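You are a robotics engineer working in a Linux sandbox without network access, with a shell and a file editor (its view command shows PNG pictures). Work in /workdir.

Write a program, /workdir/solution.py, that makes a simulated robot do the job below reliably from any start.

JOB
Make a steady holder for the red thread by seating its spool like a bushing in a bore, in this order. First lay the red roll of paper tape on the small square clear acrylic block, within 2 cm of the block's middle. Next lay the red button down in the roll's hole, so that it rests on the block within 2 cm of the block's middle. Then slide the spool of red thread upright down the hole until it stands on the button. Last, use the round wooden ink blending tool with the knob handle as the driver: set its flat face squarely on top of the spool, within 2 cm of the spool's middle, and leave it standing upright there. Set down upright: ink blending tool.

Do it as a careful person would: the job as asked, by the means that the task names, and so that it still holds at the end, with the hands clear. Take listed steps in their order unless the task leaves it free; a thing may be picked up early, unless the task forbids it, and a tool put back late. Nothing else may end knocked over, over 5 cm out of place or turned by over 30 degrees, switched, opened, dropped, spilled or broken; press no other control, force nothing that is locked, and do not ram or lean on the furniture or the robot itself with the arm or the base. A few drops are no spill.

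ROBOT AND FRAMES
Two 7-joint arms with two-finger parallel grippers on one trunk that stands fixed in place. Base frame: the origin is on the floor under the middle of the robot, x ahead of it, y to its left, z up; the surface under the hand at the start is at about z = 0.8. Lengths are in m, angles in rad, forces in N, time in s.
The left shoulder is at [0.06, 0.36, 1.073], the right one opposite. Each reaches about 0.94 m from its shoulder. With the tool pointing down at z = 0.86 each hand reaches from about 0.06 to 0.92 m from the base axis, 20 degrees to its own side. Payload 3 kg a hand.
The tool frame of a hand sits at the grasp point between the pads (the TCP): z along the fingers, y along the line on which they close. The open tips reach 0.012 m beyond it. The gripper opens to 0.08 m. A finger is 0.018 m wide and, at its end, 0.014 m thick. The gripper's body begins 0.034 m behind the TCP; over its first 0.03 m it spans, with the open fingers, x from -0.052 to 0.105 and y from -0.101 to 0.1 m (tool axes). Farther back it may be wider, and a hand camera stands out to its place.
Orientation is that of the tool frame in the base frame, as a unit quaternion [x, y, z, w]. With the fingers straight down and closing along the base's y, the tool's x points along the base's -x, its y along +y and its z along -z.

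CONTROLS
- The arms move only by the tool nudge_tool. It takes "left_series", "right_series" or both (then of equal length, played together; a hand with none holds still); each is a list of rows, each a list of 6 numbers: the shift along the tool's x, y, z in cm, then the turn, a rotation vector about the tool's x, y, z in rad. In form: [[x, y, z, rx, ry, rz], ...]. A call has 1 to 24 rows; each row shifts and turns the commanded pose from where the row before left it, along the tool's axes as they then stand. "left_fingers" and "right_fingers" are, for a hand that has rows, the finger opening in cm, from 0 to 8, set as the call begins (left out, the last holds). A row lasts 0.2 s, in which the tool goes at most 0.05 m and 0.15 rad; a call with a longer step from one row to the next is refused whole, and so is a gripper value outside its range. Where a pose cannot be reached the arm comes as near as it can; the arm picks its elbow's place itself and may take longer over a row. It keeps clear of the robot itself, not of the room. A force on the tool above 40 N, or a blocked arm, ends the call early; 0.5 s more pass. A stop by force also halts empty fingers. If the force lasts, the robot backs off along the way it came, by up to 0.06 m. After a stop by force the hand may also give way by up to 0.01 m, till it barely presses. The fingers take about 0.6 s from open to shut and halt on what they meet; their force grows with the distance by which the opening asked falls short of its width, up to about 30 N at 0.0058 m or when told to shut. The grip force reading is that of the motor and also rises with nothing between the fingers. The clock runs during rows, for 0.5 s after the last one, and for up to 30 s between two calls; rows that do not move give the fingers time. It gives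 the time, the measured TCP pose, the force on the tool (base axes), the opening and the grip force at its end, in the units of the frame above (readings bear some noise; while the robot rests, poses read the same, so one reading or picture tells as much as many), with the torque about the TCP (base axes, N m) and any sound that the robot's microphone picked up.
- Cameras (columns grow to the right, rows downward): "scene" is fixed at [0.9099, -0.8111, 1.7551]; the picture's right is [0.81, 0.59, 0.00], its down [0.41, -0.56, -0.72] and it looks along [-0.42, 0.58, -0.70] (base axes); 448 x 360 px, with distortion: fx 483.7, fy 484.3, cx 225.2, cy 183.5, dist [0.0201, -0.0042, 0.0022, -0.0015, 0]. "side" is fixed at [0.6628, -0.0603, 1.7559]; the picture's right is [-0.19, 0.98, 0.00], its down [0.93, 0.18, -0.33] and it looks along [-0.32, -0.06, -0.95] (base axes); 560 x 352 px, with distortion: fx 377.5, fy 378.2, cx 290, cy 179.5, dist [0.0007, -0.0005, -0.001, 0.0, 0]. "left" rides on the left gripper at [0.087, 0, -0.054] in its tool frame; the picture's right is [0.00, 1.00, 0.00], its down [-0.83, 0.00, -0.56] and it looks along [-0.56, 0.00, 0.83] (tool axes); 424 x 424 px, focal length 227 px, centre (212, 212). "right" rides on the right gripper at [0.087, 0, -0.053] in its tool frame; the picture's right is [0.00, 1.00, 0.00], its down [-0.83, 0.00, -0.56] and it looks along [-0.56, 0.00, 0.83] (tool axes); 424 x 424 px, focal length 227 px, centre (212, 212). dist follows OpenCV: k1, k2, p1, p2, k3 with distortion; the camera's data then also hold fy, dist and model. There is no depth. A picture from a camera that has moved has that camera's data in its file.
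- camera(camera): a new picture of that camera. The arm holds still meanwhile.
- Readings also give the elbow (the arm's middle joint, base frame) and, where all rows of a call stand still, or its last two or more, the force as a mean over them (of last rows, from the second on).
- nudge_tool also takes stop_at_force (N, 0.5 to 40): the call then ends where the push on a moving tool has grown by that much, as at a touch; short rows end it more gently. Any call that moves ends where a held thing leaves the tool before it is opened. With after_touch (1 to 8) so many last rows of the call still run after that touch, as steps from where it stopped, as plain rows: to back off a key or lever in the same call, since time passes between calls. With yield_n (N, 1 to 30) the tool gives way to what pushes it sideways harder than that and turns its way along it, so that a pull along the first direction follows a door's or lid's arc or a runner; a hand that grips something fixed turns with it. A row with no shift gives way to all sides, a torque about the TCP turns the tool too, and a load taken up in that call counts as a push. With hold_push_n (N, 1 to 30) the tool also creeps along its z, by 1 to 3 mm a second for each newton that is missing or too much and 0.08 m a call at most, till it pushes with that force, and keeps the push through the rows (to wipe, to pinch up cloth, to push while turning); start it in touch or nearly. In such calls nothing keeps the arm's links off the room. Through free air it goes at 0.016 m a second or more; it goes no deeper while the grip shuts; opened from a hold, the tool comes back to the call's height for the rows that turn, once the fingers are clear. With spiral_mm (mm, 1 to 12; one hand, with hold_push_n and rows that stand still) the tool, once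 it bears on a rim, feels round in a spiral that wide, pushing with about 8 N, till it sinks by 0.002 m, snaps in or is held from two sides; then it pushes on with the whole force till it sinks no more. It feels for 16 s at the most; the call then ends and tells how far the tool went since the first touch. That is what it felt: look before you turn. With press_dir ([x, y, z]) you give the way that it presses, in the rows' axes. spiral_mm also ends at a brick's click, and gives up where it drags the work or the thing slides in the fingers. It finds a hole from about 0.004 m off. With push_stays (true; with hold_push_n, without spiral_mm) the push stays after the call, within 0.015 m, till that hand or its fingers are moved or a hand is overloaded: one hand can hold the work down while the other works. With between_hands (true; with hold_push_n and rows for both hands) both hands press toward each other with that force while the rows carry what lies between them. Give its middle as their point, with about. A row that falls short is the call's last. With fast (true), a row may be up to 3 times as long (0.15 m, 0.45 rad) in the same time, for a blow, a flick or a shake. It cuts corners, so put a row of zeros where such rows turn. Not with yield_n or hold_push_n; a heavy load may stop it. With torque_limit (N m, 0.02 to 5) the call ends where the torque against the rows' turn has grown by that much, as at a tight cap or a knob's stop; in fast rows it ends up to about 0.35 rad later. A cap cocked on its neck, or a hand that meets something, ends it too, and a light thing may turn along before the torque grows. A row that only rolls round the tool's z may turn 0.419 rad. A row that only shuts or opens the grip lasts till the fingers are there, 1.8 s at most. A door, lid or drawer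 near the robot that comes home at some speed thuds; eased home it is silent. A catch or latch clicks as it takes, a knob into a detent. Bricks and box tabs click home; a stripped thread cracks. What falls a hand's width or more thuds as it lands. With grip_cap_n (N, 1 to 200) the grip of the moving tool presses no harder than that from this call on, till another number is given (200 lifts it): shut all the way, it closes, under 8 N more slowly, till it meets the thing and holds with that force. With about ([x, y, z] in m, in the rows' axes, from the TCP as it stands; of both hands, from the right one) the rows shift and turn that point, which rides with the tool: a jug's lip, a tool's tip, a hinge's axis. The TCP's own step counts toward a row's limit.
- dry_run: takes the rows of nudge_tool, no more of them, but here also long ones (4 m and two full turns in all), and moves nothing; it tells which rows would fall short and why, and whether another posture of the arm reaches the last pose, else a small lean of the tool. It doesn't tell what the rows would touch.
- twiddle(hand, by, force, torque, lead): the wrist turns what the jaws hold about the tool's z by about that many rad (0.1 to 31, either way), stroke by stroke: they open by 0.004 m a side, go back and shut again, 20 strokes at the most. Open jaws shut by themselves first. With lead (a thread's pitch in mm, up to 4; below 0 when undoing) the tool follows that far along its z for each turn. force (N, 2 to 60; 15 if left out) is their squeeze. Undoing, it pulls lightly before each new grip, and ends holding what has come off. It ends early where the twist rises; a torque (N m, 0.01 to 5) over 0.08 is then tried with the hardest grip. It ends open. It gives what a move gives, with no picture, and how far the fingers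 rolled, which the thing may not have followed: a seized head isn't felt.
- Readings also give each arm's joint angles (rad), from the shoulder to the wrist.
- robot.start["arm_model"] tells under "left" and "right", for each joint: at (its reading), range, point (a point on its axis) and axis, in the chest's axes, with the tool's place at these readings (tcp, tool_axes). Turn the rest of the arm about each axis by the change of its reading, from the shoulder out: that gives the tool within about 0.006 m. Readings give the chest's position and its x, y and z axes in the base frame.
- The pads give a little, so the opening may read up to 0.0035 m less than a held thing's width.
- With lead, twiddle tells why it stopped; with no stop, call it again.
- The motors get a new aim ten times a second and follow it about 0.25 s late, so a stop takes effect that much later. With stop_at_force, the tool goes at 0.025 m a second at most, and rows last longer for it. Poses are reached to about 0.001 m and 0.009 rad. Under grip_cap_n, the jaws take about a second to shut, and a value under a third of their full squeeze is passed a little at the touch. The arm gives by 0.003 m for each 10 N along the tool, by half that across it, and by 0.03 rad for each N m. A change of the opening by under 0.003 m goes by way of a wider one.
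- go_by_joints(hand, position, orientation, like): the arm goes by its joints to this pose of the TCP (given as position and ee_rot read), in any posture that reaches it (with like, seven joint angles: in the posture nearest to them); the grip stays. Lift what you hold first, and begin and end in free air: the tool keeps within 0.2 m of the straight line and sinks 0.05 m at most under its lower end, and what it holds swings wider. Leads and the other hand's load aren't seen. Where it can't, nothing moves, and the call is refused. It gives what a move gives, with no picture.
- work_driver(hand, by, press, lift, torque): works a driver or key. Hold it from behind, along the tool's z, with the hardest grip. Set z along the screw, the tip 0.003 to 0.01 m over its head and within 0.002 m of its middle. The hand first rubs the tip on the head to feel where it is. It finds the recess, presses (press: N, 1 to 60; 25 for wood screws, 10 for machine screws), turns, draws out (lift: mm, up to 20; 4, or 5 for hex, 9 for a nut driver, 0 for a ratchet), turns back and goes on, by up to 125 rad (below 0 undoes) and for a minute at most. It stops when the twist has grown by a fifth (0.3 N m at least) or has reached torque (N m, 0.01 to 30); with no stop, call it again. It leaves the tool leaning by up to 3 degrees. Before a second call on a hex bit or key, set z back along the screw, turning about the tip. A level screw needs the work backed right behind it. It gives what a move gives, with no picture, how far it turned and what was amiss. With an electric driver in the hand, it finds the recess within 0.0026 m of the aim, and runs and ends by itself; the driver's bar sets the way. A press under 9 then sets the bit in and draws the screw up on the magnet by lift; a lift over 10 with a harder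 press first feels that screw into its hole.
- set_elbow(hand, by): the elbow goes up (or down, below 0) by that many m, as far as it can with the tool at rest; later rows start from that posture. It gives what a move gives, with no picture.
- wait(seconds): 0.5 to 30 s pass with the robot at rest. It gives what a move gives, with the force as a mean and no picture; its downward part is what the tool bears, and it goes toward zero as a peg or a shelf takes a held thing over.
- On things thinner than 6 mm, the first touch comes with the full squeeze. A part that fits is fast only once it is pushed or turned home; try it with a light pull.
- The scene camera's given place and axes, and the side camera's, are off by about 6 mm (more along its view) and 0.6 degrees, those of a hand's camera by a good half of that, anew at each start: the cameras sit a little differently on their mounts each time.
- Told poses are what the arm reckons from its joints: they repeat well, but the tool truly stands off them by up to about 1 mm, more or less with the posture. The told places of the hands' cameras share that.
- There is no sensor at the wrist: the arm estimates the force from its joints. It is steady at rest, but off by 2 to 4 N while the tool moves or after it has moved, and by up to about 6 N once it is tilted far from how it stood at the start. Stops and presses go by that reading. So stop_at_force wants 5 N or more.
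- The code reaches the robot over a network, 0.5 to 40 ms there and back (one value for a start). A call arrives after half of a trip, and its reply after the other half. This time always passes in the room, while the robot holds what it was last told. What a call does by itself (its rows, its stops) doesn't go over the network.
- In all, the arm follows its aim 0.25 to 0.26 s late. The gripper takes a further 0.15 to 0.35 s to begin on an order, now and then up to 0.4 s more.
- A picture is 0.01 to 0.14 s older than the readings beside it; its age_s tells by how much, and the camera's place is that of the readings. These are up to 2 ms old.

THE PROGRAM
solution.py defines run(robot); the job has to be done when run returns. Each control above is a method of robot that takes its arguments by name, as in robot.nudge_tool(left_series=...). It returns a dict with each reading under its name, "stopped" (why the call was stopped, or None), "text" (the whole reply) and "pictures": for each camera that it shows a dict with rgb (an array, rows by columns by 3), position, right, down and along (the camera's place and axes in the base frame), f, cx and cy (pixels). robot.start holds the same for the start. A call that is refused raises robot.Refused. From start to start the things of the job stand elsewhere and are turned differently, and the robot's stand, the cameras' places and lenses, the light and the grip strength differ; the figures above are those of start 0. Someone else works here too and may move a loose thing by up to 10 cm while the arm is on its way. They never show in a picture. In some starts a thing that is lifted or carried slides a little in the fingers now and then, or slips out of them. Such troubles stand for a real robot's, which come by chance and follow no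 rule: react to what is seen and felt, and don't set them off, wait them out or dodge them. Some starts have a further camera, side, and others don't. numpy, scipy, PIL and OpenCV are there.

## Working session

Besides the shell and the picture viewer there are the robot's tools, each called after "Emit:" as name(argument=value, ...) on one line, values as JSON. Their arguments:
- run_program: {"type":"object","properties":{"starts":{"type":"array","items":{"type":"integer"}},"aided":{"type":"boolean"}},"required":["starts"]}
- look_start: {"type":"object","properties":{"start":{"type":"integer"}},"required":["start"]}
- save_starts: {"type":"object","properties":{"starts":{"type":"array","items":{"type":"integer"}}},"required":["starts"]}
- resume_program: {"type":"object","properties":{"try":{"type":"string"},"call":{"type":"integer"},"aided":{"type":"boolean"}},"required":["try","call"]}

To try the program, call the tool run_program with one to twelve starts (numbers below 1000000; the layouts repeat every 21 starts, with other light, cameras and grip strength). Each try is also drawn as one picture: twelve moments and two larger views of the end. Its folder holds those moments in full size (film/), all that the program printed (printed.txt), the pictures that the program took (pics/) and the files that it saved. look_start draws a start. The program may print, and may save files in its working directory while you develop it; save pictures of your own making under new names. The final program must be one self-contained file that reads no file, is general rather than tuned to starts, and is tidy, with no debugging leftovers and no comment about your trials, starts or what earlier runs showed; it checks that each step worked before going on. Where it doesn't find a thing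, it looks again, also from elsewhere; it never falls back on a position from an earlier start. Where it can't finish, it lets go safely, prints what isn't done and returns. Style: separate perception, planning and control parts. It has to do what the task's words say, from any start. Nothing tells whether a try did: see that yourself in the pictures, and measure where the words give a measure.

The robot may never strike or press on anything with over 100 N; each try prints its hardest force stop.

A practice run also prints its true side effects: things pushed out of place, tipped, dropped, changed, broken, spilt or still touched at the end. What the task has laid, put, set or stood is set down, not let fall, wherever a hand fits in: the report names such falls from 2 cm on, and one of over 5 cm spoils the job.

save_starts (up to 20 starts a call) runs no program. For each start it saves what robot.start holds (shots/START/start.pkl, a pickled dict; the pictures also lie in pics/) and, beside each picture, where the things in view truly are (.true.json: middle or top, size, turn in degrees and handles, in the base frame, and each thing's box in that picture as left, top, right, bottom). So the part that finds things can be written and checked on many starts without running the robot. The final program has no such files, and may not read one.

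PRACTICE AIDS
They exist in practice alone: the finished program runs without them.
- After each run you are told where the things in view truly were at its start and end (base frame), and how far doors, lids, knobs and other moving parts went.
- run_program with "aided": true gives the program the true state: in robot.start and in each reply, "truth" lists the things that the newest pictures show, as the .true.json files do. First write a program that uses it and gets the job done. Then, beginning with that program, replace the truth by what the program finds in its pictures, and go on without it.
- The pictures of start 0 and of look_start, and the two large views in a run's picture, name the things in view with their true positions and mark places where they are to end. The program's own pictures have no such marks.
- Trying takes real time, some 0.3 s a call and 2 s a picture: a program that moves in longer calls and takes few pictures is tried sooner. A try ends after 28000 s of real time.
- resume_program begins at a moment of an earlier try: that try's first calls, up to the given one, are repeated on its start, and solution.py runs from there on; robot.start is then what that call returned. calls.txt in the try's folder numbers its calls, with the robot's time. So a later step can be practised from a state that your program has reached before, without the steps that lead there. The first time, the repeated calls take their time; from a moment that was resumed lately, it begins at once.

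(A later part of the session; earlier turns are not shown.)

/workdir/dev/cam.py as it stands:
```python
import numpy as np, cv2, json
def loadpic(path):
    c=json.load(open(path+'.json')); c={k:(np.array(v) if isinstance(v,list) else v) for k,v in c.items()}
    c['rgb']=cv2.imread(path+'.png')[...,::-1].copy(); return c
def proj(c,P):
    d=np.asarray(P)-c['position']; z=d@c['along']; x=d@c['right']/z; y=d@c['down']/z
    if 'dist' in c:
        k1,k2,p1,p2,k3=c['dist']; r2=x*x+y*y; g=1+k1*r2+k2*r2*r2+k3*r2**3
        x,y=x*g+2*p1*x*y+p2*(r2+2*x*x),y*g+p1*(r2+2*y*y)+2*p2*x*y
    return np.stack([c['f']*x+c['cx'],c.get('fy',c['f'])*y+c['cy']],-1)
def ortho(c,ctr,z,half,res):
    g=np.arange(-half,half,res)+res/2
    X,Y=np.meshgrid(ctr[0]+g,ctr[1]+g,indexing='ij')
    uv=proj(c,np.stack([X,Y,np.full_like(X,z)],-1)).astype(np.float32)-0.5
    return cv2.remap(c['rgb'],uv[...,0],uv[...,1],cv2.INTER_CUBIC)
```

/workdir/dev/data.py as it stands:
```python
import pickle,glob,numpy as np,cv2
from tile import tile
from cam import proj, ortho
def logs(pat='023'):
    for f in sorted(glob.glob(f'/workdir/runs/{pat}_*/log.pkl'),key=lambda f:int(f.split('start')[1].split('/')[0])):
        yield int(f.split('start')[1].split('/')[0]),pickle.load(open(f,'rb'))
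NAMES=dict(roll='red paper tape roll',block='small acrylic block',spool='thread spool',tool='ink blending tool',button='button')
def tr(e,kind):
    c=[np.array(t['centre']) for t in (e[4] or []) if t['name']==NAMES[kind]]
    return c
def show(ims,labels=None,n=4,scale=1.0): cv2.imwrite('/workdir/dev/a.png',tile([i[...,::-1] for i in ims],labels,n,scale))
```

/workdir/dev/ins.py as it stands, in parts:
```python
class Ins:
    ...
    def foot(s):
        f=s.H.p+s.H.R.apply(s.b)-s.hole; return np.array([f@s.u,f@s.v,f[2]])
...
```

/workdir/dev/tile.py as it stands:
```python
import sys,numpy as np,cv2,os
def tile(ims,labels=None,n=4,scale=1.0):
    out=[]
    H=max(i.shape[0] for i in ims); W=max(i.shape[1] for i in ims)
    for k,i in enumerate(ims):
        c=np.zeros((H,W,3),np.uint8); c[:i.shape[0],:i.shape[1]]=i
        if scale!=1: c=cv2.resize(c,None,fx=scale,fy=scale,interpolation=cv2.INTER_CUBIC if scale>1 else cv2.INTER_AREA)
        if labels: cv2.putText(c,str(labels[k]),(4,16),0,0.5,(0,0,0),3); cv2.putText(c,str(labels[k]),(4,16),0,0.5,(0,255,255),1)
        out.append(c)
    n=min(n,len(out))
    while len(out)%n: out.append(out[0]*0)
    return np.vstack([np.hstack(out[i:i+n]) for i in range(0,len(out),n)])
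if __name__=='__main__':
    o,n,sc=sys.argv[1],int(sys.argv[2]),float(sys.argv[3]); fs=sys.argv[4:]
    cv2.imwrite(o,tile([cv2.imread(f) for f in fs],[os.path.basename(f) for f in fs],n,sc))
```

View /workdir/dev/a.png

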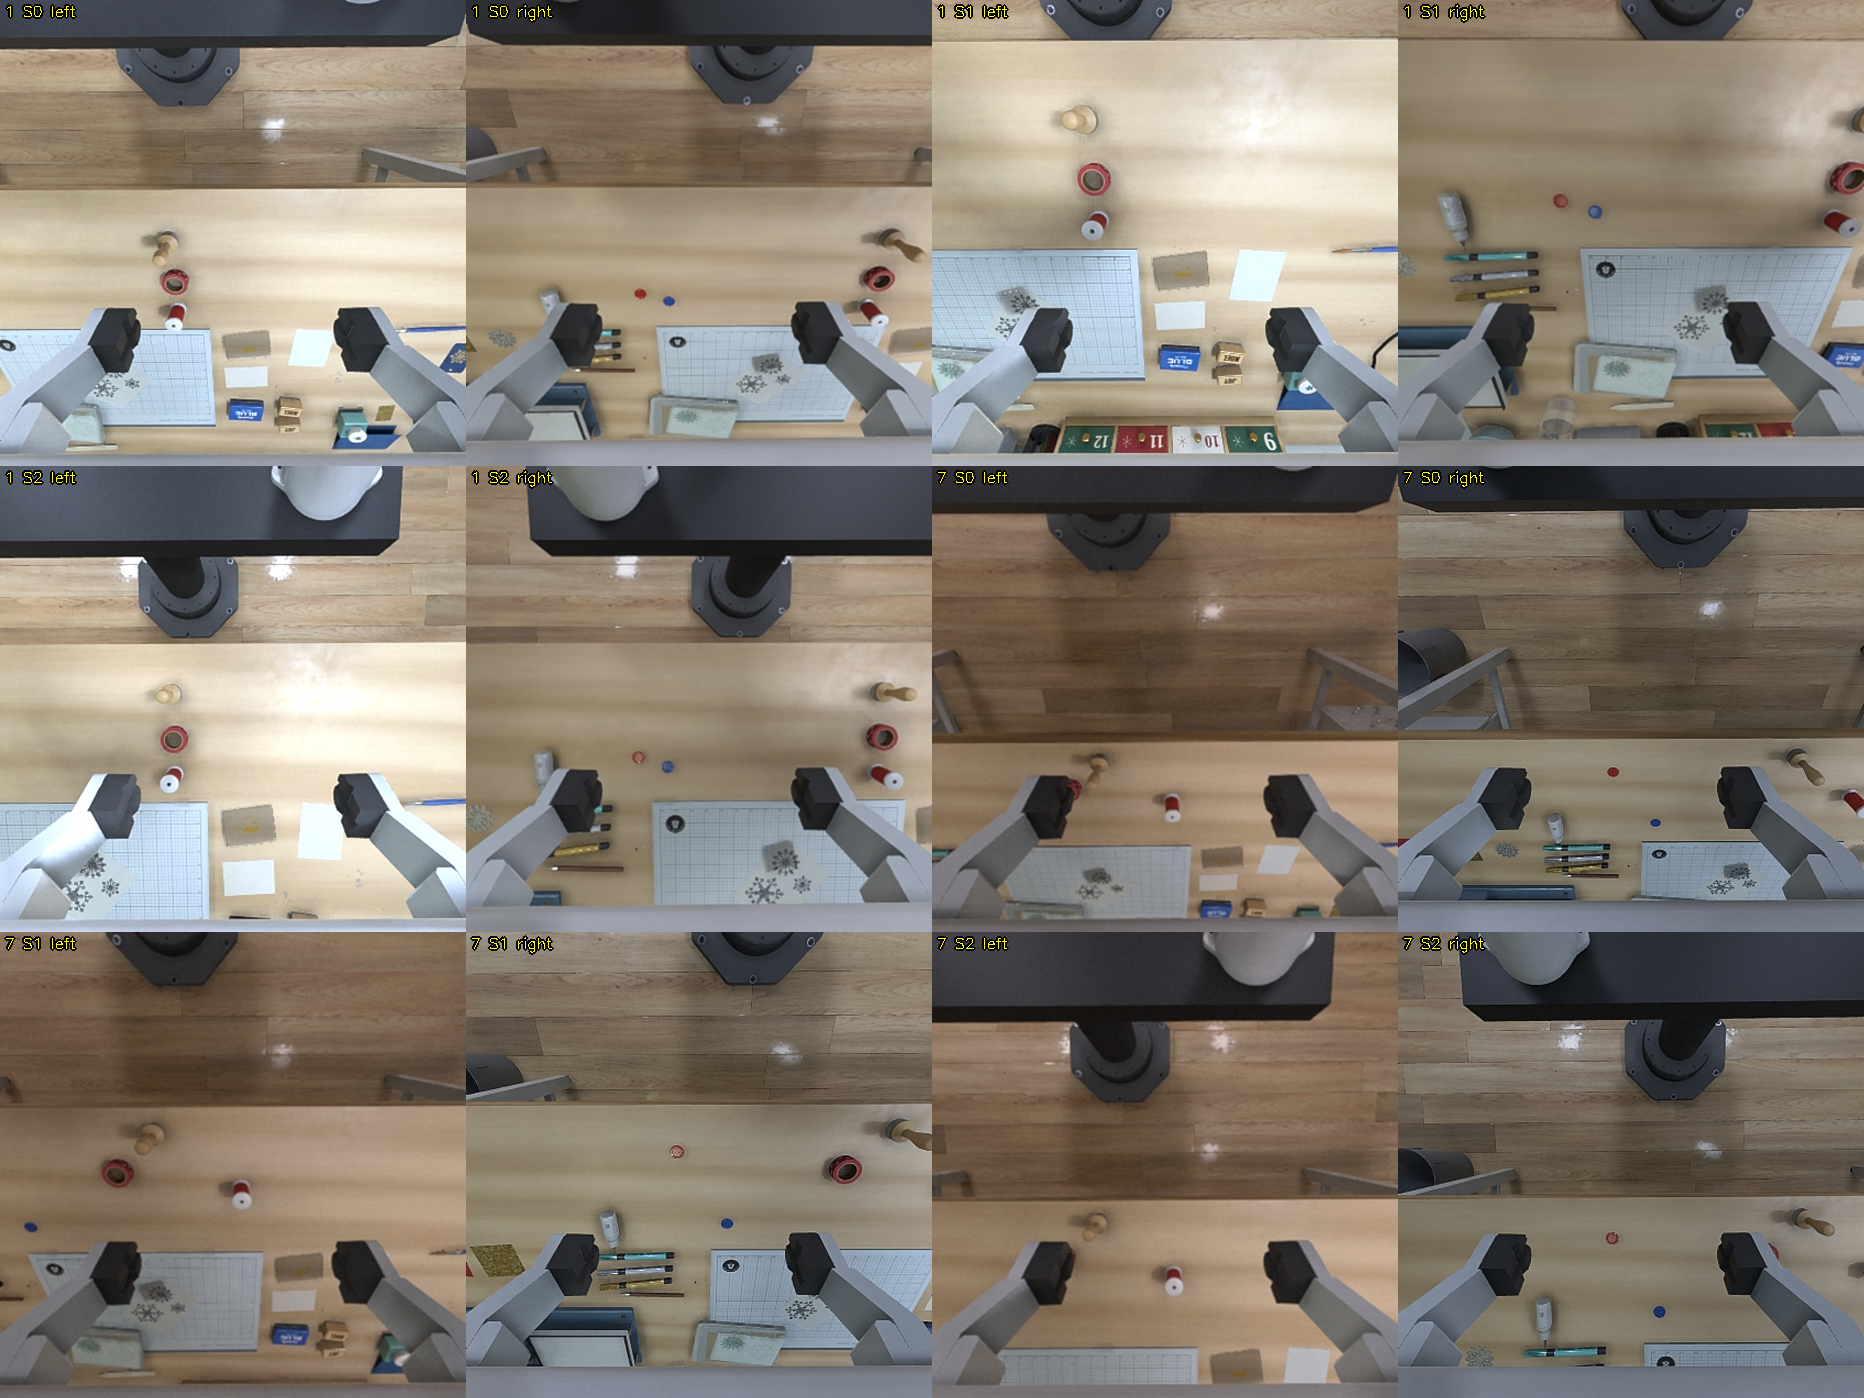

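View /workdir/dev/b.png

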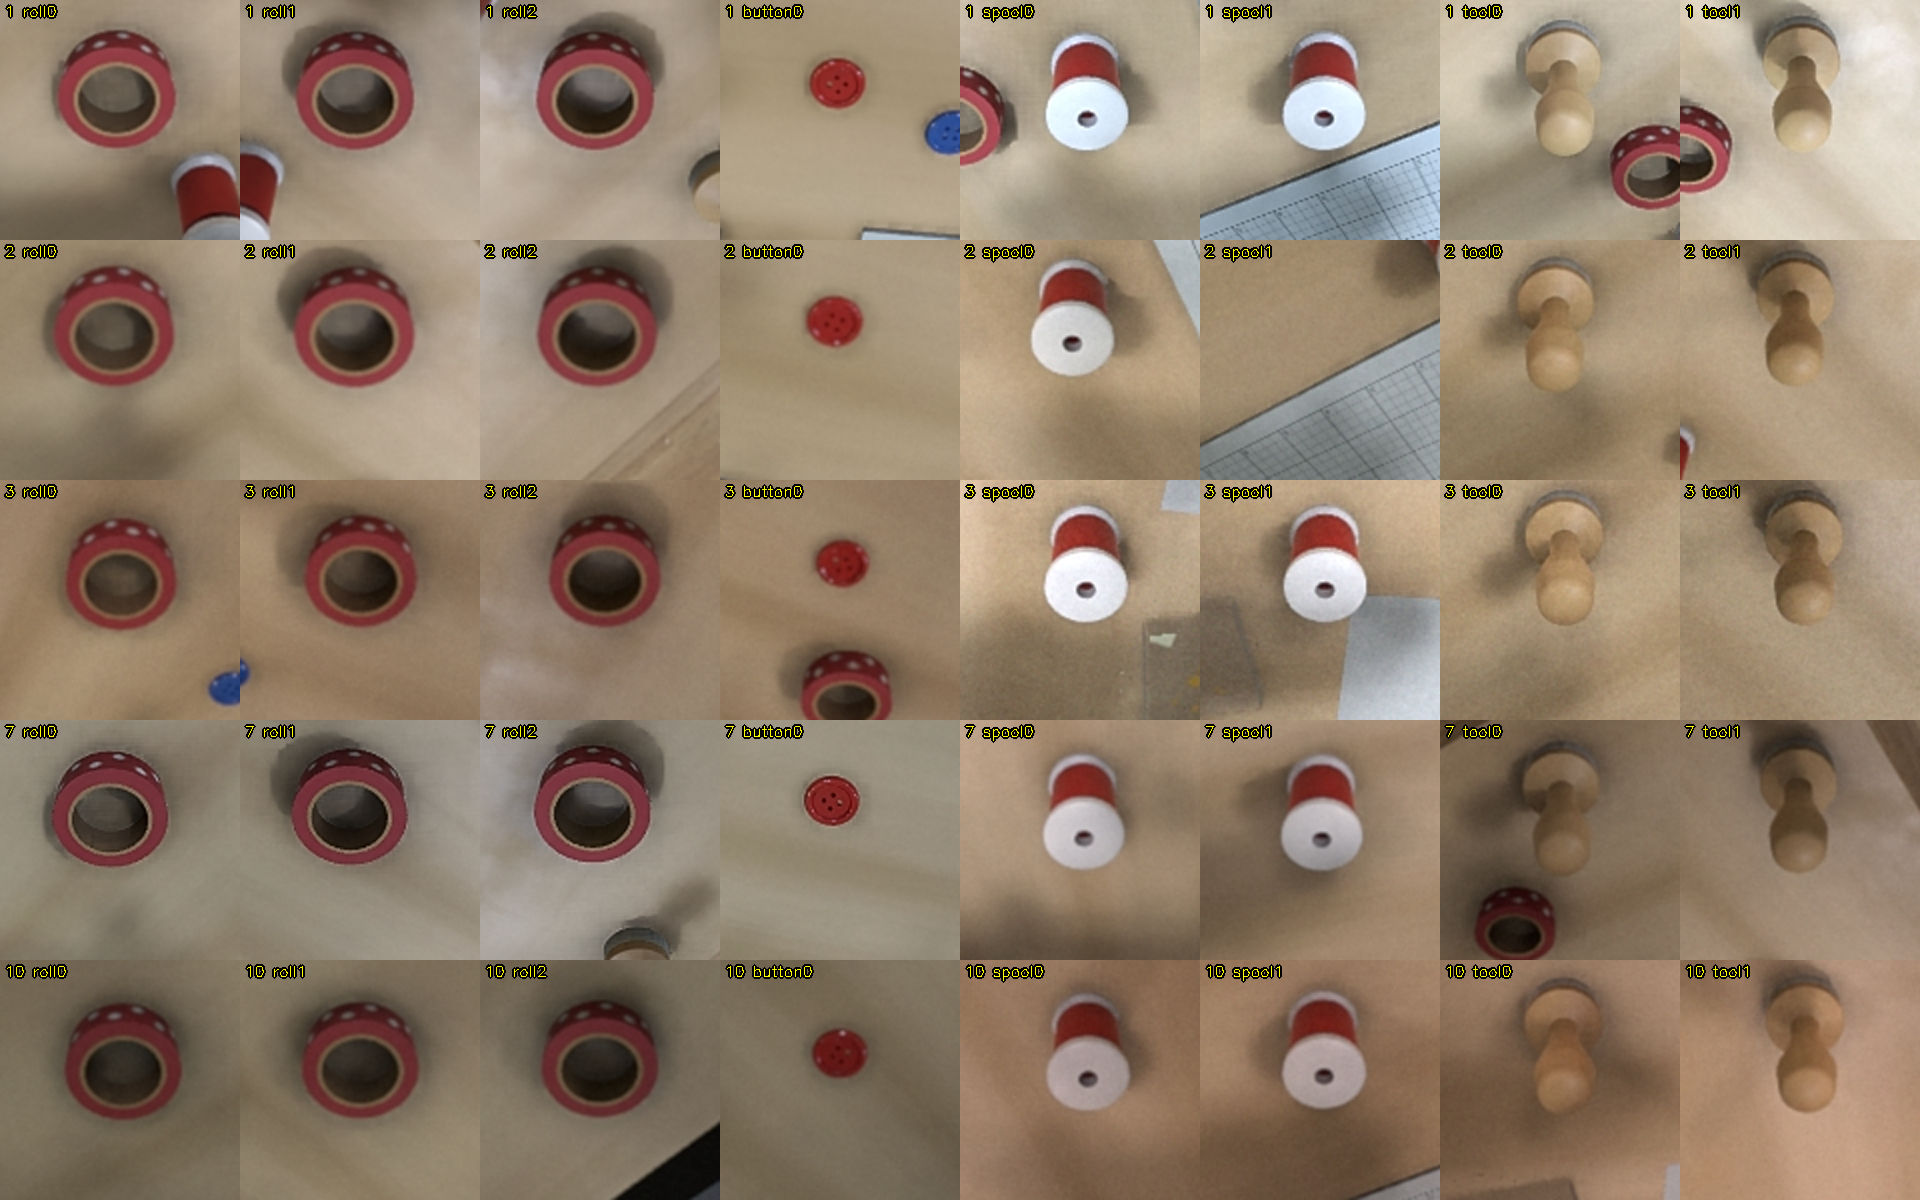

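```bash
cd /workdir/dev; python3 - <<'E'
from data import *
from scipy.spatial.transform import Rotation as Rot
np.set_printoptions(precision=2,suppress=True,linewidth=200)
for s,log in logs():
    if s>3: break
    for cam in ('left','right'):
        A=[];b=[];rv=[]
        for e in log:
            if e[1]!=cam: continue
            R=Rot.from_quat(e[3][cam+'_ee_rot']).as_matrix(); c=e[2]
            d=c['position']-np.array(e[3][cam+'_position'])
            A.append(np.c_[R,np.eye(3)]); b.append(d)
            rv.append(Rot.from_matrix(R.T@np.array([c['right'],c['down'],c['along']]).T))
        A=np.vstack(A); b=np.concatenate(b); x=np.linalg.lstsq(A,b,rcond=None)[0]
        m=Rot.concatenate(rv).mean()
        print(s,cam,x*1000,'res',(A@x-b).std()*1000,'rot sd mrad',np.array([(m.inv()*r).as_rotvec() for r in rv]).std(0)*1000, (m.as_matrix()[:,2]*1000))
print()
for s,log in logs():
    out=[]
    for e in log:
        def col(P):
            uv=proj(e[2],np.array(P)); u,v=np.round(uv-0.5).astype(int); p=e[2]['rgb'][v-1:v+2,u-1:u+2].reshape(-1,3).mean(0); return np.array([p[1]/p[0],p[2]/p[0],p[0]])
        if e[0]=='tool0':
            c=tr(e,'tool')[0]; t=col([c[0],c[1]+.04,.8]); k=col([c[0],c[1],.857]); out+=['table',t,'knob',k]
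        if e[0]=='spool0':
            c=tr(e,'spool')[0]; d=c[:2]-e[2]['position'][:2]; d/=np.linalg.norm(d); out+=['flange',col([c[0]-d[1]*.008,c[1]+d[0]*.008,.843]),'thread',col([*(c[:2]-.012*d),.818])]
        if e[0]=='button0':
            c=min(tr(e,'button'),key=lambda c:np.linalg.norm(proj(e[2],c)-212)); out+=['btn',col(c)]
        if e[0]=='roll1':
            c=tr(e,'roll')[0]; im=e[2]['rgb'].astype(float); u,v=np.round(proj(e[2],[c[0],c[1],.815])).astype(int); row=im[v,u-35:u+35]; p=row[np.argmin(row[:,1]/row[:,0])]; out+=['roll',np.array([p[1]/p[0],p[2]/p[0],p[0]])]
    print(s,*out)
E
```

```text
1 left [ 86.61   0.1  -53.34   0.12   0.03  -0.34] res 0.1868692158482891 rot sd mrad [1.11 0.94 0.84] [-562.2    -0.44  827.  ]
1 right [ 86.62  -0.04 -53.46   0.61  -1.05   0.15] res 0.1555978827183833 rot sd mrad [1.3  0.96 0.67] [-561.85    0.14  827.24]
2 left [ 86.74  -0.11 -53.55   0.1    0.24  -0.37] res 0.18226781569008724 rot sd mrad [0.61 0.94 0.75] [-562.28    0.44  826.94]
2 right [ 86.54  -0.08 -53.18   0.8   -0.26   0.45] res 0.1923150735998976 rot sd mrad [1.02 1.03 0.55] [-562.28    0.24  826.95]
3 left [ 86.67  -0.01 -53.18   0.02  -0.2   -0.17] res 0.1692604032378194 rot sd mrad [0.92 1.37 0.76] [-561.91    0.14  827.2 ]
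3 right [ 86.55   0.03 -53.55  -0.99   0.33   0.04] res 0.15659960691368158 rot sd mrad [0.8  1.37 1.11] [-561.66    0.39  827.37]

1 roll [  0.41   0.48 143.  ] btn [  0.29   0.27 143.67] flange [  1.08   1.15 217.11] thread [  0.35   0.32 140.33] table [  0.95   0.86 201.22] knob [  0.89   0.73 195.78]
2 roll [  0.4    0.45 141.  ] btn [  0.26   0.23 136.44] flange [  1.     0.99 203.56] thread [  0.35   0.27 115.  ] table [  0.87   0.68 167.11] knob [  0.85   0.63 184.44]
3 roll [  0.36   0.4  116.  ] btn [  0.2    0.17 113.67] flange [  1.01   1.04 231.  ] thread [  0.33   0.27 150.67] table [  0.85   0.66 166.67] knob [  0.83   0.6  182.78]
4 roll [  0.38   0.47 117.  ] btn [  0.2    0.18 113.  ] flange [  1.01   1.06 190.78] thread [  0.36   0.31 115.67] table [  0.87   0.71 150.44] knob [  0.85   0.69 165.  ]
5 roll [  0.4    0.43 136.  ] btn [  0.3    0.27 120.11] flange [  1.05   1.12 177.  ] thread [  0.36   0.3  115.56] table [  0.89   0.72 142.89] knob [  0.85   0.64 153.89]
6 roll [  0.4    0.46 136.  ] btn [  0.26   0.24 127.  ] flange [  1.02   1.06 206.78] thread [  0.35   0.3  133.11] table [  0.89   0.78 220.56] knob [  0.87   0.72 228.  ]
7 roll [  0.42   0.51 118.  ] btn [  0.29   0.27 127.56] flange [  0.98   0.99 187.67] thread [  0.3    0.25 128.44] table [  0.84   0.66 127.22] knob [  0.81   0.59 126.11]
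8 roll [  0.38   0.4  127.  ] btn [  0.24   0.2  111.22] flange [  1.01   1.04 169.78] thread [  0.32   0.27 100.22] table [  0.88   0.72 153.22] knob [  0.84   0.65 161.78]
9 roll [  0.38   0.39 127.  ] btn [  0.32   0.25 113.33] flange [  1.02   1.01 217.33] thread [  0.35   0.29 140.33] table [  0.9    0.75 221.56] knob [  0.86   0.64 217.33]
10 roll [  0.39   0.42 101.  ] btn [ 0.29  0.24 96.33] flange [  0.91   0.89 167.56] thread [ 0.29  0.23 97.89] table [  0.8    0.66 159.22] knob [  0.76   0.54 151.11]
```

```bash
cd /workdir/src; cat > 00_head.py <<'E'
"""Build a thread holder: tape roll on the acrylic block, button in its hole, spool, blending tool.

Parts: the things (known shapes), perception (pictures to places), planning (places to hand poses),
control (hand poses to robot calls) and the job (the steps, their checks and their retries).
Lengths are in m, angles in rad and forces in N, all in the base frame unless said otherwise.
"""
from dataclasses import dataclass, field, replace
from functools import cached_property

import cv2
import numpy as np
from scipy.optimize import least_squares
from scipy.spatial.transform import Rotation

MM = 0.001
UP = np.array([0.0, 0.0, 1.0])
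TABLE_Z = 0.8
WORK_AREA = ((0.15, 1.0), (-0.6, 0.6))  # x and y limits within which things are looked for


class Trouble(Exception):
    """A step cannot be finished."""
E
cat > 10_things.py <<'E'


# =====================================================================================
# The things
# =====================================================================================

# Colours as (green / red, blue / red, brightness against the table).
TABLE = (0.87, 0.70, 1.0)
TAPE = (0.39, 0.43, 0.8)
TAPE_SIDE = (0.42, 0.42, 0.5)
CARDBOARD = (0.72, 0.55, 0.85)
HOLLOW = (0.82, 0.65, 0.45)
RED = (0.30, 0.26, 0.75)
WHITE = (1.01, 1.04, 1.2)
WOOD = (0.80, 0.55, 0.9)
FOAM = (0.92, 0.82, 0.55)


@dataclass(frozen=True)
class Shape:
    """A solid of revolution.

    The outline runs from the middle of the foot out, up and in to the middle of the top. Each
    entry is a point (radius, height) in mm and the colour of the band that leads to it.
    """
    name: str
    outline: tuple
    grip_height: float  # of the TCP over the foot
    grip_width: float   # what the gripper reads when it holds the thing there
    least_score: float  # a match below this is not the thing

    @property
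    def radius(self):
        return MM * max(radius for radius, _, _ in self.outline)

    @property
    def height(self):
        return MM * max(height for _, height, _ in self.outline)


ROLL = Shape("tape roll", (
    (0, 0, None), (14, 0, HOLLOW), (15.3, 0, CARDBOARD), (21, 0, TAPE), (21, 15, TAPE_SIDE),
    (15.3, 15, TAPE), (14, 15, CARDBOARD), (0, 15, HOLLOW)),
    grip_height=17 * MM, grip_width=40 * MM, least_score=0.75)
BUTTON = Shape("red button", (
    (0, 0, None), (10.4, 0, RED), (10.4, 3.3, RED), (0, 3.3, RED)),
    grip_height=14 * MM, grip_width=20.5 * MM, least_score=0.75)
SPOOL = Shape("thread spool", (
    (0, 0, None), (3.2, 0, HOLLOW), (13.7, 0, WHITE), (13.7, 1.8, WHITE), (11.8, 4, WHITE),
    (11.8, 39, RED), (13.7, 41.2, WHITE), (13.7, 43, WHITE), (3.2, 43, WHITE), (0, 43, HOLLOW)),
    grip_height=42 * MM, grip_width=27 * MM, least_score=0.75)
TOOL = Shape("blending tool", (
    (0, 0, None), (15.5, 0, FOAM), (15.5, 5, FOAM), (16, 5, WOOD), (16, 13, WOOD), (6, 17, WOOD),
    (5.5, 25, WOOD), (7.5, 38, WOOD), (9.7, 52, WOOD), (9, 59, WOOD), (6, 63.5, WOOD), (0, 65, WOOD)),
    grip_height=54 * MM, grip_width=19 * MM, least_score=0.6)

BLOCK_SIDE = 48 * MM
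BLOCK_HEIGHT = 10 * MM


@dataclass(frozen=True)
class Body:
    """A shape somewhere: the middle of its foot and the way from there to its top."""
    shape: Shape
    foot: np.ndarray
    axis: np.ndarray = field(default_factory=UP.copy)
    score: float = 0.0  # how well it matched the picture in which it was found

    def point(self, height):
        return self.foot + height * self.axis

    @property
    def middle(self):
        return self.point(self.shape.height / 2)

    @property
    def top(self):
        return self.point(self.shape.height)

    def moved(self, shift):
        return replace(self, foot=self.foot + shift)


def gap(a, b):
    """Level distance between two points."""
    return float(np.hypot(a[0] - b[0], a[1] - b[1]))


def level(angle):
    """The level unit vector of a compass angle."""
    return np.array([np.cos(angle), np.sin(angle), 0.0])


def at_height(point, z):
    return np.array([point[0], point[1], z])
E
cat > 20_perception.py <<'E'


# =====================================================================================
# Perception
# =====================================================================================

BRIGHTNESS_WEIGHT = 0.1  # shadows change the brightness, so it counts for less than the hue
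OVERSAMPLING = 4
SEARCH_TILE = 32         # px


class Camera:
    """A hand camera and its mount, which is refined from sightings of things at rest."""

    MOUNT_DOUBT = np.array([4 * MM] * 3 + [0.007] * 3)
    SIGHTING_DOUBT = 0.25  # px

    def __init__(self, picture, tcp, tool_axes):
        axes = np.column_stack([picture[key] for key in ("right", "down", "along")])
        self.told_place = tool_axes.T @ (np.asarray(picture["position"]) - tcp)
        self.told_axes = Rotation.from_matrix(tool_axes.T @ axes).as_matrix()
        self.focal = picture["f"]
        self.centre = np.array([picture["cx"], picture["cy"]]) - 0.5
        self.error = np.zeros(6)  # shift and turn of the mount in the tool frame
        self.calibrated = False

    def frame(self, tcp, tool_axes):
        turn = Rotation.from_rotvec(self.error[3:]).as_matrix()
        return tcp + tool_axes @ (self.told_place + self.error[:3]), tool_axes @ turn @ self.told_axes

    def calibrate(self, sightings):
        """Fit the mount to (view, body) sightings of one thing; False if they do not agree."""
        marks = [(view, view.project(body.top)) for view, body in sightings]
        top = np.mean([body.top for _, body in sightings], axis=0)
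        before = self.error

        def misses(unknowns):
            self.error = unknowns[:6] * self.MOUNT_DOUBT
            point = top + MM * np.append(unknowns[6:], 0)
            off = [(view.project(point) - pixel) / self.SIGHTING_DOUBT for view, pixel in marks]
            return np.concatenate(off + [unknowns[:6]])

        fit = least_squares(misses, np.zeros(8))
        agree = np.abs(misses(fit.x)).max() < 4
        if not agree:
            self.error = before
        return agree


@dataclass
class View:
    """A picture of a hand camera, with the hand's pose and opening when it was taken."""
    rgb: np.ndarray
    camera: Camera
    tcp: np.ndarray
    tool_axes: np.ndarray
    opening: float

    @property
    def eye(self):
        return self.camera.frame(self.tcp, self.tool_axes)[0]

    def project(self, points):
        eye, axes = self.camera.frame(self.tcp, self.tool_axes)
        local = (points - eye) @ axes
        return self.camera.focal * local[..., :2] / np.maximum(local[..., 2:], 10 * MM) + self.camera.centre

    def cast(self, pixel, z):
        """The point at height z that a pixel shows, or None if its ray does not go down to z."""
        eye, axes = self.camera.frame(self.tcp, self.tool_axes)
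        ray = axes @ np.append((pixel - self.camera.centre) / self.camera.focal, 1.0)
        return eye + ray * (z - eye[2]) / ray[2] if ray[2] < -0.2 else None

    def shows(self, point):
        column, row = np.round(self.project(point)).astype(int)
        rows, columns = self.free.shape
        return 0 <= row < rows and 0 <= column < columns and bool(self.free[row, column])

    @cached_property
    def free(self):
        """1 where the hand is not in the way."""
        mask = np.ones(self.rgb.shape[:2], np.uint8)
        pad = (2 if self.camera.calibrated else 6) * MM
        inner = self.opening / 2
        parts = [[(x, y, -34 * MM + pad) for x in (-0.1, 32 * MM) for y in (-0.1, 0.1)]]
        for side in (-1, 1):
            corners = [(inner - pad, 13 * MM + pad), (inner + 14 * MM + pad, 13 * MM + pad),
                       (inner - pad, -34 * MM), (inner + 30 * MM + pad, -34 * MM)]
            parts.append([(x, side * y, z) for x in (-10 * MM - pad, 10 * MM + pad) for y, z in corners])
        for part in parts:
            pixels = self.project(self.tcp + np.array(part) @ self.tool_axes.T)
            cv2.fillConvexPoly(mask, cv2.convexHull(np.round(pixels).astype(np.int32)), 0)
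        return mask

    @cached_property
    def colours(self):
        """Per pixel green / red, blue / red and weighted log brightness, balanced on the table."""
        red, green, blue = cv2.split(cv2.GaussianBlur(self.rgb.astype(np.float32), (0, 0), 0.6) + 4)
        hue = np.dstack([green / red, blue / red]).clip(0, 1.3)
        wooden = (hue[..., 0] > 0.68) & (hue[..., 1] < np.minimum(0.85, hue[..., 0] - 0.07)) & (self.free > 0)
        if wooden.mean() > 0.1:
            hue *= np.array(TABLE[:2]) / np.median(hue[wooden], axis=0)
        return np.dstack([hue, BRIGHTNESS_WEIGHT * np.log(red / np.median(red))]).astype(np.float32)

    def from_above(self, layer, centre, half_side, step):
        """A picture layer redrawn as a map of the level square round centre; rows run along x."""
        offsets = np.arange(-half_side, half_side + step / 2, step)
        x, y = np.meshgrid(offsets, offsets, indexing="ij")
        pixels = self.project(centre + np.dstack([x, y, np.zeros_like(x)])).astype(np.float32)
        return cv2.remap(layer, pixels[..., 0], pixels[..., 1], cv2.INTER_LINEAR)


def colour_code(colour):
    return np.array([colour[0], colour[1], BRIGHTNESS_WEIGHT * np.log(colour[2])], np.float32)


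def visible_bands(view, body):
    """A body's bands as (pixel points, colour), in the order in which they cover each other."""
    across = np.linalg.svd(body.axis[None])[2][1:]
    angles = np.linspace(0, 2 * np.pi, 40, endpoint=False)
    ring = np.column_stack([np.cos(angles), np.sin(angles)]) @ across
    outline = body.shape.outline
    rings = view.project(np.array([body.point(MM * h) + MM * r * ring for r, h, _ in outline]))
    eye_height = (view.eye - body.foot) @ body.axis / MM
    bands = []
    for index, ((r0, h0, _), (r1, h1, colour)) in enumerate(zip(outline, outline[1:])):
        if h0 != h1 or (r0 > r1) == (eye_height > h0):
            bands.append((abs((h0 + h1) / 2 - eye_height), max(r0, r1), index, colour))
    return [(rings[index:index + 2].reshape(-1, 2), colour) for _, _, index, colour in sorted(bands, reverse=True)]


def paint(bands, corner, size):
    """For each colour, the share of each pixel that it covers in a window of the picture."""
    palette = list(dict.fromkeys(colour for _, colour in bands))
    canvas = np.zeros((size[1] * OVERSAMPLING, size[0] * OVERSAMPLING), np.uint8)
    for points, colour in bands:
        fine = np.round(((points - corner + 0.5) * OVERSAMPLING - 0.5) * 16).astype(np.int32)
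        cv2.fillConvexPoly(canvas, cv2.convexHull(fine), palette.index(colour) + 1, shift=4)
    shares = [cv2.resize((canvas == index + 1).astype(np.float32), tuple(size), interpolation=cv2.INTER_AREA)
              for index in range(len(palette))]
    return palette, np.dstack(shares)


def window(layer, corner, size):
    """A part of a picture layer; beyond the picture it is zero."""
    shift = np.array([[1, 0, -corner[0]], [0, 1, -corner[1]]], np.float32)
    return cv2.warpAffine(layer, shift, tuple(size), flags=cv2.INTER_NEAREST)


class Template:
    """How a body and a narrow border round it should look in a view."""

    def __init__(self, view, body, hidden_by=()):
        bands = visible_bands(view, body)
        points = np.vstack([points for points, _ in bands]).clip(-100, np.array(view.free.shape[::-1]) + 100)
        border = int(np.clip(5 * MM * view.camera.focal / np.linalg.norm(body.middle - view.eye), 4, 7))
        self.view = view
        self.corner = np.floor(points.min(axis=0)).astype(int) - border
        self.size = np.ceil(points.max(axis=0)).astype(int) + border + 1 - self.corner
        palette, shares = paint(bands, self.corner, self.size)
        self.colours = np.array([colour_code(colour) for colour in palette + [TABLE]])
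        self.cover = shares.sum(axis=2)
        self.shares = cv2.GaussianBlur(np.dstack([shares, 1 - self.cover]), (0, 0), 1.0)
        self.mask = cv2.distanceTransform((self.cover < 0.5).astype(np.uint8), cv2.DIST_L2, 3) <= border
        self.seen = self.mask & (window(view.free, self.corner, self.size) > 0)
        for other in hidden_by:
            cover = paint(visible_bands(view, other), self.corner, self.size)[1].sum(axis=2)
            self.seen &= cv2.dilate(cover, np.ones((5, 5))) < 0.1

    def samples(self):
        return self.shares[self.seen], window(self.view.colours, self.corner, self.size)[self.seen]

    def adopt_colours(self):
        """Take each part's colour from the picture, so that only the outline is compared."""
        shares, found = self.samples()
        pull = 3 * np.eye(len(self.colours))
        self.colours = np.linalg.solve(shares.T @ shares + pull, shares.T @ found + pull @ self.colours)

    def best_shift(self, reach, mask):
        """The shift in px, up to reach, at which the template is most like the picture, and that likeness."""
        scene = window(self.view.colours, self.corner - reach, self.size + 2 * reach)
        scene[window(self.view.free, self.corner - reach, self.size + 2 * reach) == 0] = self.colours[-1]
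        likeness = cv2.matchTemplate(scene, (self.shares @ self.colours).astype(np.float32),
                                     cv2.TM_CCOEFF_NORMED, mask=mask.astype(np.uint8))
        likeness = np.nan_to_num(likeness, posinf=0, neginf=0)
        row, column = np.unravel_index(likeness.argmax(), likeness.shape)
        shift = np.array([column, row], float) - reach
        if 0 < min(row, column) and max(row, column) < 2 * reach:
            for axis, (before, peak, after) in enumerate((likeness[row, column - 1:column + 2],
                                                          likeness[row - 1:row + 2, column])):
                shift[axis] += 0.5 * (after - before) / max(2 * peak - before - after, 1e-6)
        return shift, likeness[row, column]

    def score(self):
        """Likeness of the picture to the thing's own colours, marked down if it is too faint."""
        shares, found = self.samples()
        around = shares[:, -1] > 0.9
        if around.sum() < 10 or self.cover[self.seen].sum() < 0.45 * self.cover.sum():
            return 0.0
        expected = shares @ np.vstack([self.colours[:-1], np.median(found[around], axis=0)])
        expected, found = expected - expected.mean(axis=0), found - found.mean(axis=0)
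        shared = np.sum(expected * found)
        strength = shared / np.sum(expected ** 2)
        return float(shared / np.sqrt(np.sum(expected ** 2) * np.sum(found ** 2) + 1e-9) * np.clip(strength / 0.45, 0, 1))


def shifted(view, body, shift):
    """The body slid at its height so that its picture moves by shift px."""
    middle = view.cast(view.project(body.middle) + shift, body.middle[2])
    return body if middle is None else body.moved(middle - body.middle)


def fit(view, guess, reach=8, hidden_by=()):
    """The guess slid at its height to where it fits the view best, with its score."""
    body = guess
    for round_ in range(4):
        template = Template(view, body, hidden_by)
        if template.seen.sum() < 30:
            return replace(body, score=0.0)
        if round_:
            template.adopt_colours()
        body = shifted(view, body, template.best_shift(2 if round_ else reach, template.seen)[0])
    return replace(body, score=Template(view, body, hidden_by).score())


def in_work_area(point):
    return all(low < value < high for value, (low, high) in zip(point, WORK_AREA))


def search(view, shape):
    """Wherever in a view the shape seems to stand on the table, the best match first."""
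    rows, columns = view.free.shape
    found = []
    for row in range(SEARCH_TILE // 2, rows, SEARCH_TILE):
        for column in range(SEARCH_TILE // 2, columns, SEARCH_TILE):
            middle = view.cast(np.array([column, row]), TABLE_Z + shape.height / 2)
            if middle is None or not in_work_area(middle) or np.linalg.norm(middle - view.eye) > 0.65:
                continue
            guess = Body(shape, at_height(middle, TABLE_Z))
            template = Template(view, guess)
            shift, likeness = template.best_shift(SEARCH_TILE // 2 + 1, template.mask)
            if likeness > 0.45:
                found.append(fit(view, shifted(view, guess, shift), reach=3))
    return distinct(found)


def distinct(bodies):
    """The bodies by falling score, without repeats of one place."""
    kept = []
    for body in sorted(bodies, key=lambda body: -body.score):
        if all(gap(body.middle, other.middle) > 15 * MM for other in kept):
            kept.append(body)
    return kept
E
cd ../dev; cat > lib.py <<'E'
import glob,sys,types
src=''.join(open(f).read() for f in sorted(glob.glob('/workdir/src/[0-8]*.py')))
S=types.ModuleType('S'); sys.modules['S']=S; exec(compile(src,'solution','exec'),S.__dict__)
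from data import *
from scipy.spatial.transform import Rotation as Rot
np.set_printoptions(precision=2,suppress=True,linewidth=200)
SH=dict(roll=S.ROLL,button=S.BUTTON,spool=S.SPOOL,tool=S.TOOL)
def views(log):
    cams={}; out=[]
    for e in log:
        c=e[1]
        if c not in('left','right'): out.append(None); continue
        p=np.array(e[3][c+'_position']); R=Rot.from_quat(e[3][c+'_ee_rot']).as_matrix()
        if c not in cams: cams[c]=S.Camera(e[2],p,R)
        out.append(S.View(e[2]['rgb'],cams[c],p,R,e[3][c+'_width']))
    return out,cams
def overlay(v,bodies,k=3,box=None):
    im=cv2.resize(v.rgb,None,fx=k,fy=k,interpolation=cv2.INTER_CUBIC)
    lab=np.zeros(im.shape[:2],np.uint8)
    for b in bodies:
        pal={}
        for pts,col in S.visible_bands(v,b):
            cv2.fillConvexPoly(lab,cv2.convexHull(np.round(((pts+.5)*k-.5)*16).astype(np.int32)),pal.setdefault(col,len(pal)+1),shift=4)
    e=(lab!=np.roll(lab,1,0))|(lab!=np.roll(lab,1,1)); yy,xx=np.mgrid[:e.shape[0],:e.shape[1]]
    im[e&((yy+xx)%6<3)]=(0,255,0)
    f=cv2.resize(v.free,None,fx=k,fy=k,interpolation=cv2.INTER_NEAREST); im[(f!=np.roll(f,1,0))|(f!=np.roll(f,1,1))]=(0,0,255)
    if box: im=im[box[1]*k:box[3]*k,box[0]*k:box[2]*k]
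    return im
E
cat > t1.py <<'E'
from lib import *
import time
for s,log in logs():
    V,cams=views(log)
    for e,v in zip(log,V):
        if e[0]!='S1': continue
        t=time.time(); out=[]
        for k,sh in SH.items():
            T=tr(e,k); f=S.search(v,sh)
            if k=='button' and T:
                T=[c for c in T if v.shows(c) and v.colours[tuple(np.round(v.project(c))[::-1].astype(int))][0]<0.85]
            good=[b for b in f if any(S.gap(b.foot,c)<0.015 for c in T)]; bad=[b for b in f if not any(b is g for g in good)]
            vis=any(v.shows(c) for c in T)
            out.append(f"{k}:{'%.2f'%good[0].score if good else ('MISS' if vis else '-')}/{'%.2f'%bad[0].score if bad else '-'}")
        print(s,e[1],*out,'%.1fs'%(time.time()-t))
E
python3 t1.py
```

```text
1 left roll:0.96/0.44 button:-/0.69 spool:0.93/0.48 tool:0.87/0.56 5.1s
1 right roll:0.86/0.33 button:0.97/0.84 spool:0.91/0.53 tool:-/0.82 5.1s
2 left roll:0.91/0.47 button:-/0.85 spool:0.90/0.57 tool:0.76/0.48 4.7s
2 right roll:0.88/0.45 button:0.98/0.88 spool:0.89/0.46 tool:0.86/0.47 5.0s
3 left roll:-/0.37 button:-/0.83 spool:0.91/0.59 tool:0.78/0.54 4.5s
3 right roll:0.95/- button:0.97/0.34 spool:-/0.48 tool:0.84/0.74 4.8s
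4 left roll:0.96/- button:-/0.58 spool:0.96/0.57 tool:0.76/0.56 4.7s
4 right roll:-/- button:0.98/0.66 spool:-/0.50 tool:0.86/0.81 4.5s
5 left roll:-/0.41 button:-/0.72 spool:0.94/0.58 tool:-/0.60 4.5s
5 right roll:0.97/- button:0.97/0.29 spool:-/0.81 tool:0.85/0.66 4.9s
6 left roll:-/0.20 button:-/0.33 spool:0.94/0.57 tool:0.77/0.57 5.1s
6 right roll:0.00/0.02 button:-/0.52 spool:-/0.59 tool:-/0.64 4.6s
7 left roll:0.91/0.33 button:-/0.76 spool:0.89/0.51 tool:0.80/0.51 5.4s
7 right roll:0.87/- button:0.77/0.57 spool:-/0.46 tool:0.87/0.46 5.2s
8 left roll:0.93/0.46 button:-/0.50 spool:0.96/0.58 tool:-/0.59 4.9s
8 right roll:0.90/0.01 button:0.96/0.86 spool:0.90/0.58 tool:0.85/0.74 5.2s
9 left roll:-/0.12 button:-/0.22 spool:0.94/0.58 tool:-/0.58 4.9s
9 right roll:0.91/- button:0.79/0.94 spool:-/0.68 tool:-/0.60 4.8s
10 left roll:-/0.25 button:0.96/0.31 spool:0.96/0.76 tool:0.89/0.60 5.0s
10 right roll:0.92/- button:0.36/0.43 spool:-/0.59 tool:-/0.72 5.1s
```

```bash
cd /workdir/dev; cat > t2.py <<'E'
from lib import *
ims=[];lab=[]
for s,log in logs():
    V,cams=views(log)
    for e,v in zip(log,V):
        if e[0]!='S1' or (s,e[1]) not in [(1,'right'),(2,'left'),(2,'right'),(3,'left'),(3,'right'),(4,'right'),(5,'right'),(7,'right'),(8,'right'),(9,'right'),(10,'right'),(10,'left')]: continue
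        for k in ('button','tool','spool'):
            T=tr(e,k)
            for b in S.search(v,SH[k])[:3]:
                good=any(S.gap(b.foot,c)<0.015 for c in T)
                if (not good and b.score>0.7) or (good and b.score<0.8):
                    u,w=np.round(v.project(b.middle)).astype(int); u=np.clip(u,30,394); w=np.clip(w,30,394)
                    ims.append(overlay(v,[b],3,(u-30,w-30,u+30,w+30))); lab.append(f'{s}{e[1][0]} {k} {b.score:.2f} {"T" if good else "F"}')
show(ims,lab,8)
E
python3 t2.py
```

```text
(no output)
```

View /workdir/dev/a.png

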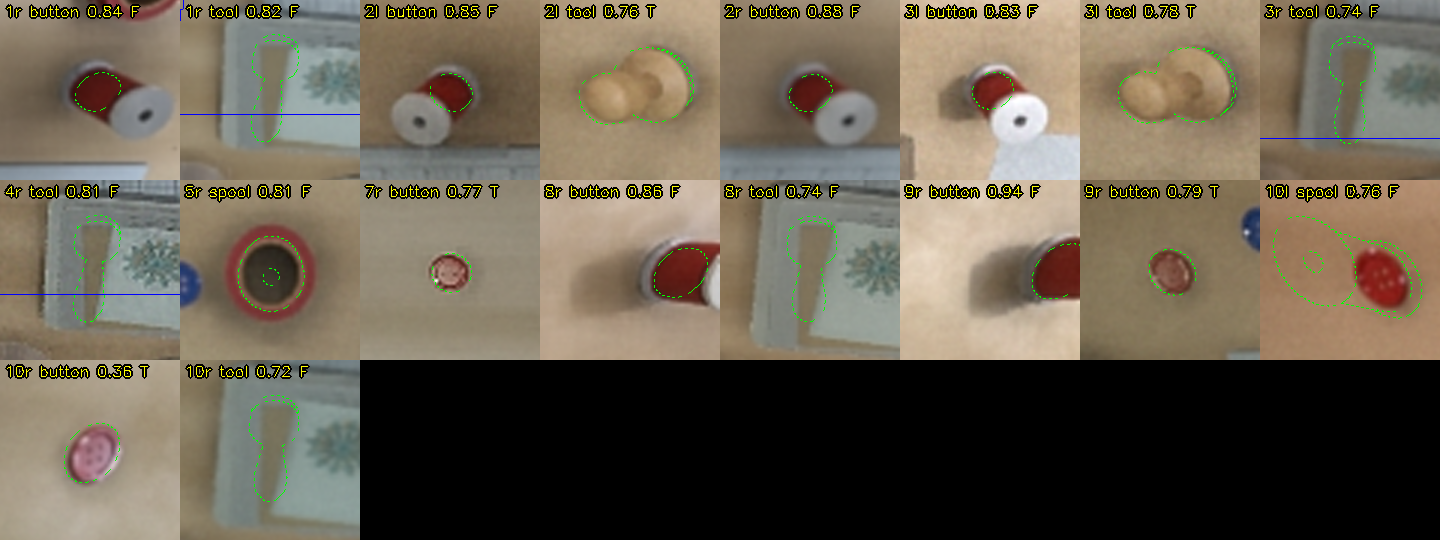

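```bash
cd /workdir/dev; cat > t3.py <<'E'
from lib import *
def guess(e,v,k):
    T=tr(e,k); 
    if not T: return None
    c=min(T,key=lambda c:S.gap(c,v.tcp)); 
    return S.Body(SH[k],S.at_height(c,0.8)) if S.gap(c,v.tcp)<0.02 else None
ims=[];lab=[]
for s,log in logs():
    V,cams=views(log)
    for k,k2,cam in (('roll','button','right'),('spool','tool','left')):
        E=[(e,v,guess(e,v,k)) for e,v in zip(log,V) if e[0].startswith(k)]; E=[x for x in E if x[2]]
        if len(E)<4: print(s,k,'moved'); continue
        for it in range(2):
            B=[S.fit(v,g,reach=14) for e,v,g in E]
            ok=cams[cam].calibrate([(v,b) for (e,v,g),b in zip(E,B)]); cams[cam].calibrated=True
        B=[S.fit(v,g) for e,v,g in E]; P=np.array([b.foot[:2] for b in B])
        E2=[(e,v,guess(e,v,k2)) for e,v in zip(log,V) if e[0].startswith(k2)]; E2=[x for x in E2 if x[2]]
        B2=[S.fit(v,g) for e,v,g in E2]
        print(s,k,ok,'err',cams[cam].error*1000,'res',np.abs(P-P.mean(0)).max().round(5)*1000,'abs',(P.mean(0)-E[0][2].foot[:2])*1000,'sc',np.array([b.score for b in B]),k2,*[(b.foot-g.foot)[:2]*1000 for b,(e,v,g) in zip(B2,E2)],np.array([b.score for b in B2]))
        if s in(1,3,7,8):
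            ims+=[overlay(E[1][1],[B[1]],5,(172,160,252,250)),overlay(E2[0][1],[B2[0]],5,(172,150,252,240))]
show(ims,None,4)
E
python3 t3.py
```

```text
1 roll True err [-3.1   1.87  1.6  -7.27 -4.25 -0.59] res 0.15 abs [-0.05 -0.36] sc [0.91 0.89 0.85 0.88] button [ 0.03 -0.37] [-0.19 -0.46] [0.97 0.96]
1 spool True err [-1.31 -1.84 -1.13 -2.82 -0.68  0.38] res 0.09000000000000001 abs [-0.17 -0.16] sc [0.93 0.93 0.94 0.94] tool [ 0.71 -1.42] [0.77 0.6 ] [0.73 0.82]
2 roll True err [-2.34  1.12  2.78 -5.03 -4.38 -0.46] res 0.23 abs [ 0.41 -0.3 ] sc [0.93 0.9  0.88 0.91] button [ 0.73 -0.49] [ 0.57 -1.18] [0.97 0.94]
2 spool moved
3 roll True err [-0.74 -0.77 -3.27  3.18  1.52  0.26] res 0.12000000000000001 abs [-1.34 -0.6 ] sc [0.88 0.85 0.81 0.87] button [-0.75 -0.49] [-1.41 -0.2 ] [0.94 0.94]
3 spool True err [-4.24 -1.18  1.47 -2.39 -4.79  0.3 ] res 0.16 abs [-0.03 -0.01] sc [0.93 0.92 0.94 0.94] tool [ 0.93 -0.92] [0.78 0.92] [0.75 0.79]
4 roll True err [ 0.39 -2.67 -3.82 -1.46  3.38  0.69] res 0.09000000000000001 abs [ 0.03 -0.14] sc [0.93 0.89 0.88 0.91] button [ 0.46 -0.15] [ 0.09 -0.16] [0.98 0.96]
4 spool True err [-2.12  2.99  2.16  2.9  -2.93 -0.84] res 0.12000000000000001 abs [0.62 0.38] sc [0.94 0.94 0.95 0.96] tool [ 1.59 -0.92] [1.53 1.28] [0.72 0.81]
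5 roll True err [ 3.07 -2.28 -2.29  4.11  4.93  0.61] res 0.17 abs [-0.18 -0.09] sc [0.89 0.91 0.85 0.89] button [-0.09 -0.01] [-0.4  -0.91] [0.97 0.89]
5 spool True err [ 0.25 -0.7  -4.66  0.38  3.28  0.21] res 0.19 abs [ 0.35 -0.27] sc [0.94 0.94 0.94 0.95] tool [ 0.25 -1.51] [0.78 0.53] [0.79 0.79]
6 roll True err [-2.15 -1.49  1.5   4.89 -3.43  0.32] res 0.09000000000000001 abs [-0.11 -0.23] sc [0.93 0.91 0.9  0.92] button [0.48 1.3 ] [0.21 0.35] [0.97 0.97]
6 spool True err [-2.67  2.08  2.1   3.25 -3.75 -0.54] res 0.19 abs [-0.    0.18] sc [0.91 0.92 0.91 0.92] tool [ 0.85 -1.7 ] [0.08 0.93] [0.66 0.81]
7 roll True err [-2.13  2.37 -1.83  4.64 -1.22 -0.63] res 0.12999999999999998 abs [-0.34 -0.66] sc [0.93 0.9  0.89 0.91] button [-0.45 -0.5 ] [-0.55 -0.66] [0.98 0.97]
7 spool True err [-0.76 -0.63 -0.46  2.95 -0.45  0.11] res 0.06999999999999999 abs [ 0.37 -0.23] sc [0.93 0.93 0.94 0.94] tool [ 1.27 -1.54] [1.32 1.19] [0.75 0.84]
8 roll True err [-1.39 -3.21  3.26  0.34 -3.38  0.88] res 0.09000000000000001 abs [-0.17  0.22] sc [0.93 0.92 0.88 0.91] button [-0.14  0.29] [-0.01 -0.03] [0.97 0.96]
8 spool True err [ 0.89 -0.22 -3.84 -4.91  3.22  0.17] res 0.19 abs [ 0.39 -0.06] sc [0.94 0.94 0.95 0.96] tool [ 0.96 -1.17] [1.44 0.43] [0.79 0.78]
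9 roll True err [ 0.36  1.18 -4.94 -8.2   4.19 -0.27] res 0.16 abs [ 0.1  -0.12] sc [0.91 0.85 0.83 0.86] button [0.66 0.37] [ 0.47 -0.14] [0.96 0.96]
9 spool True err [ 0.36 -2.99  0.6  -3.47  0.23  1.03] res 0.16 abs [ 0.21 -0.38] sc [0.92 0.91 0.93 0.93] tool [ 1.43 -1.89] [1.31 0.35] [0.69 0.81]
10 roll True err [ 1.3   0.82  0.72 -4.69  0.75 -0.14] res 0.13999999999999999 abs [ 0.18 -0.26] sc [0.92 0.92 0.9  0.93] button [ 0.3  -0.12] [-0.04 -0.07] [0.97 0.96]
10 spool True err [-2.11 -2.44  3.09 -4.9  -3.89  0.54] res 0.12000000000000001 abs [ 0.03 -0.03] sc [0.93 0.93 0.93 0.94] tool [ 1.83 -0.27] [0.14 1.4 ] [0.74 0.86]
```

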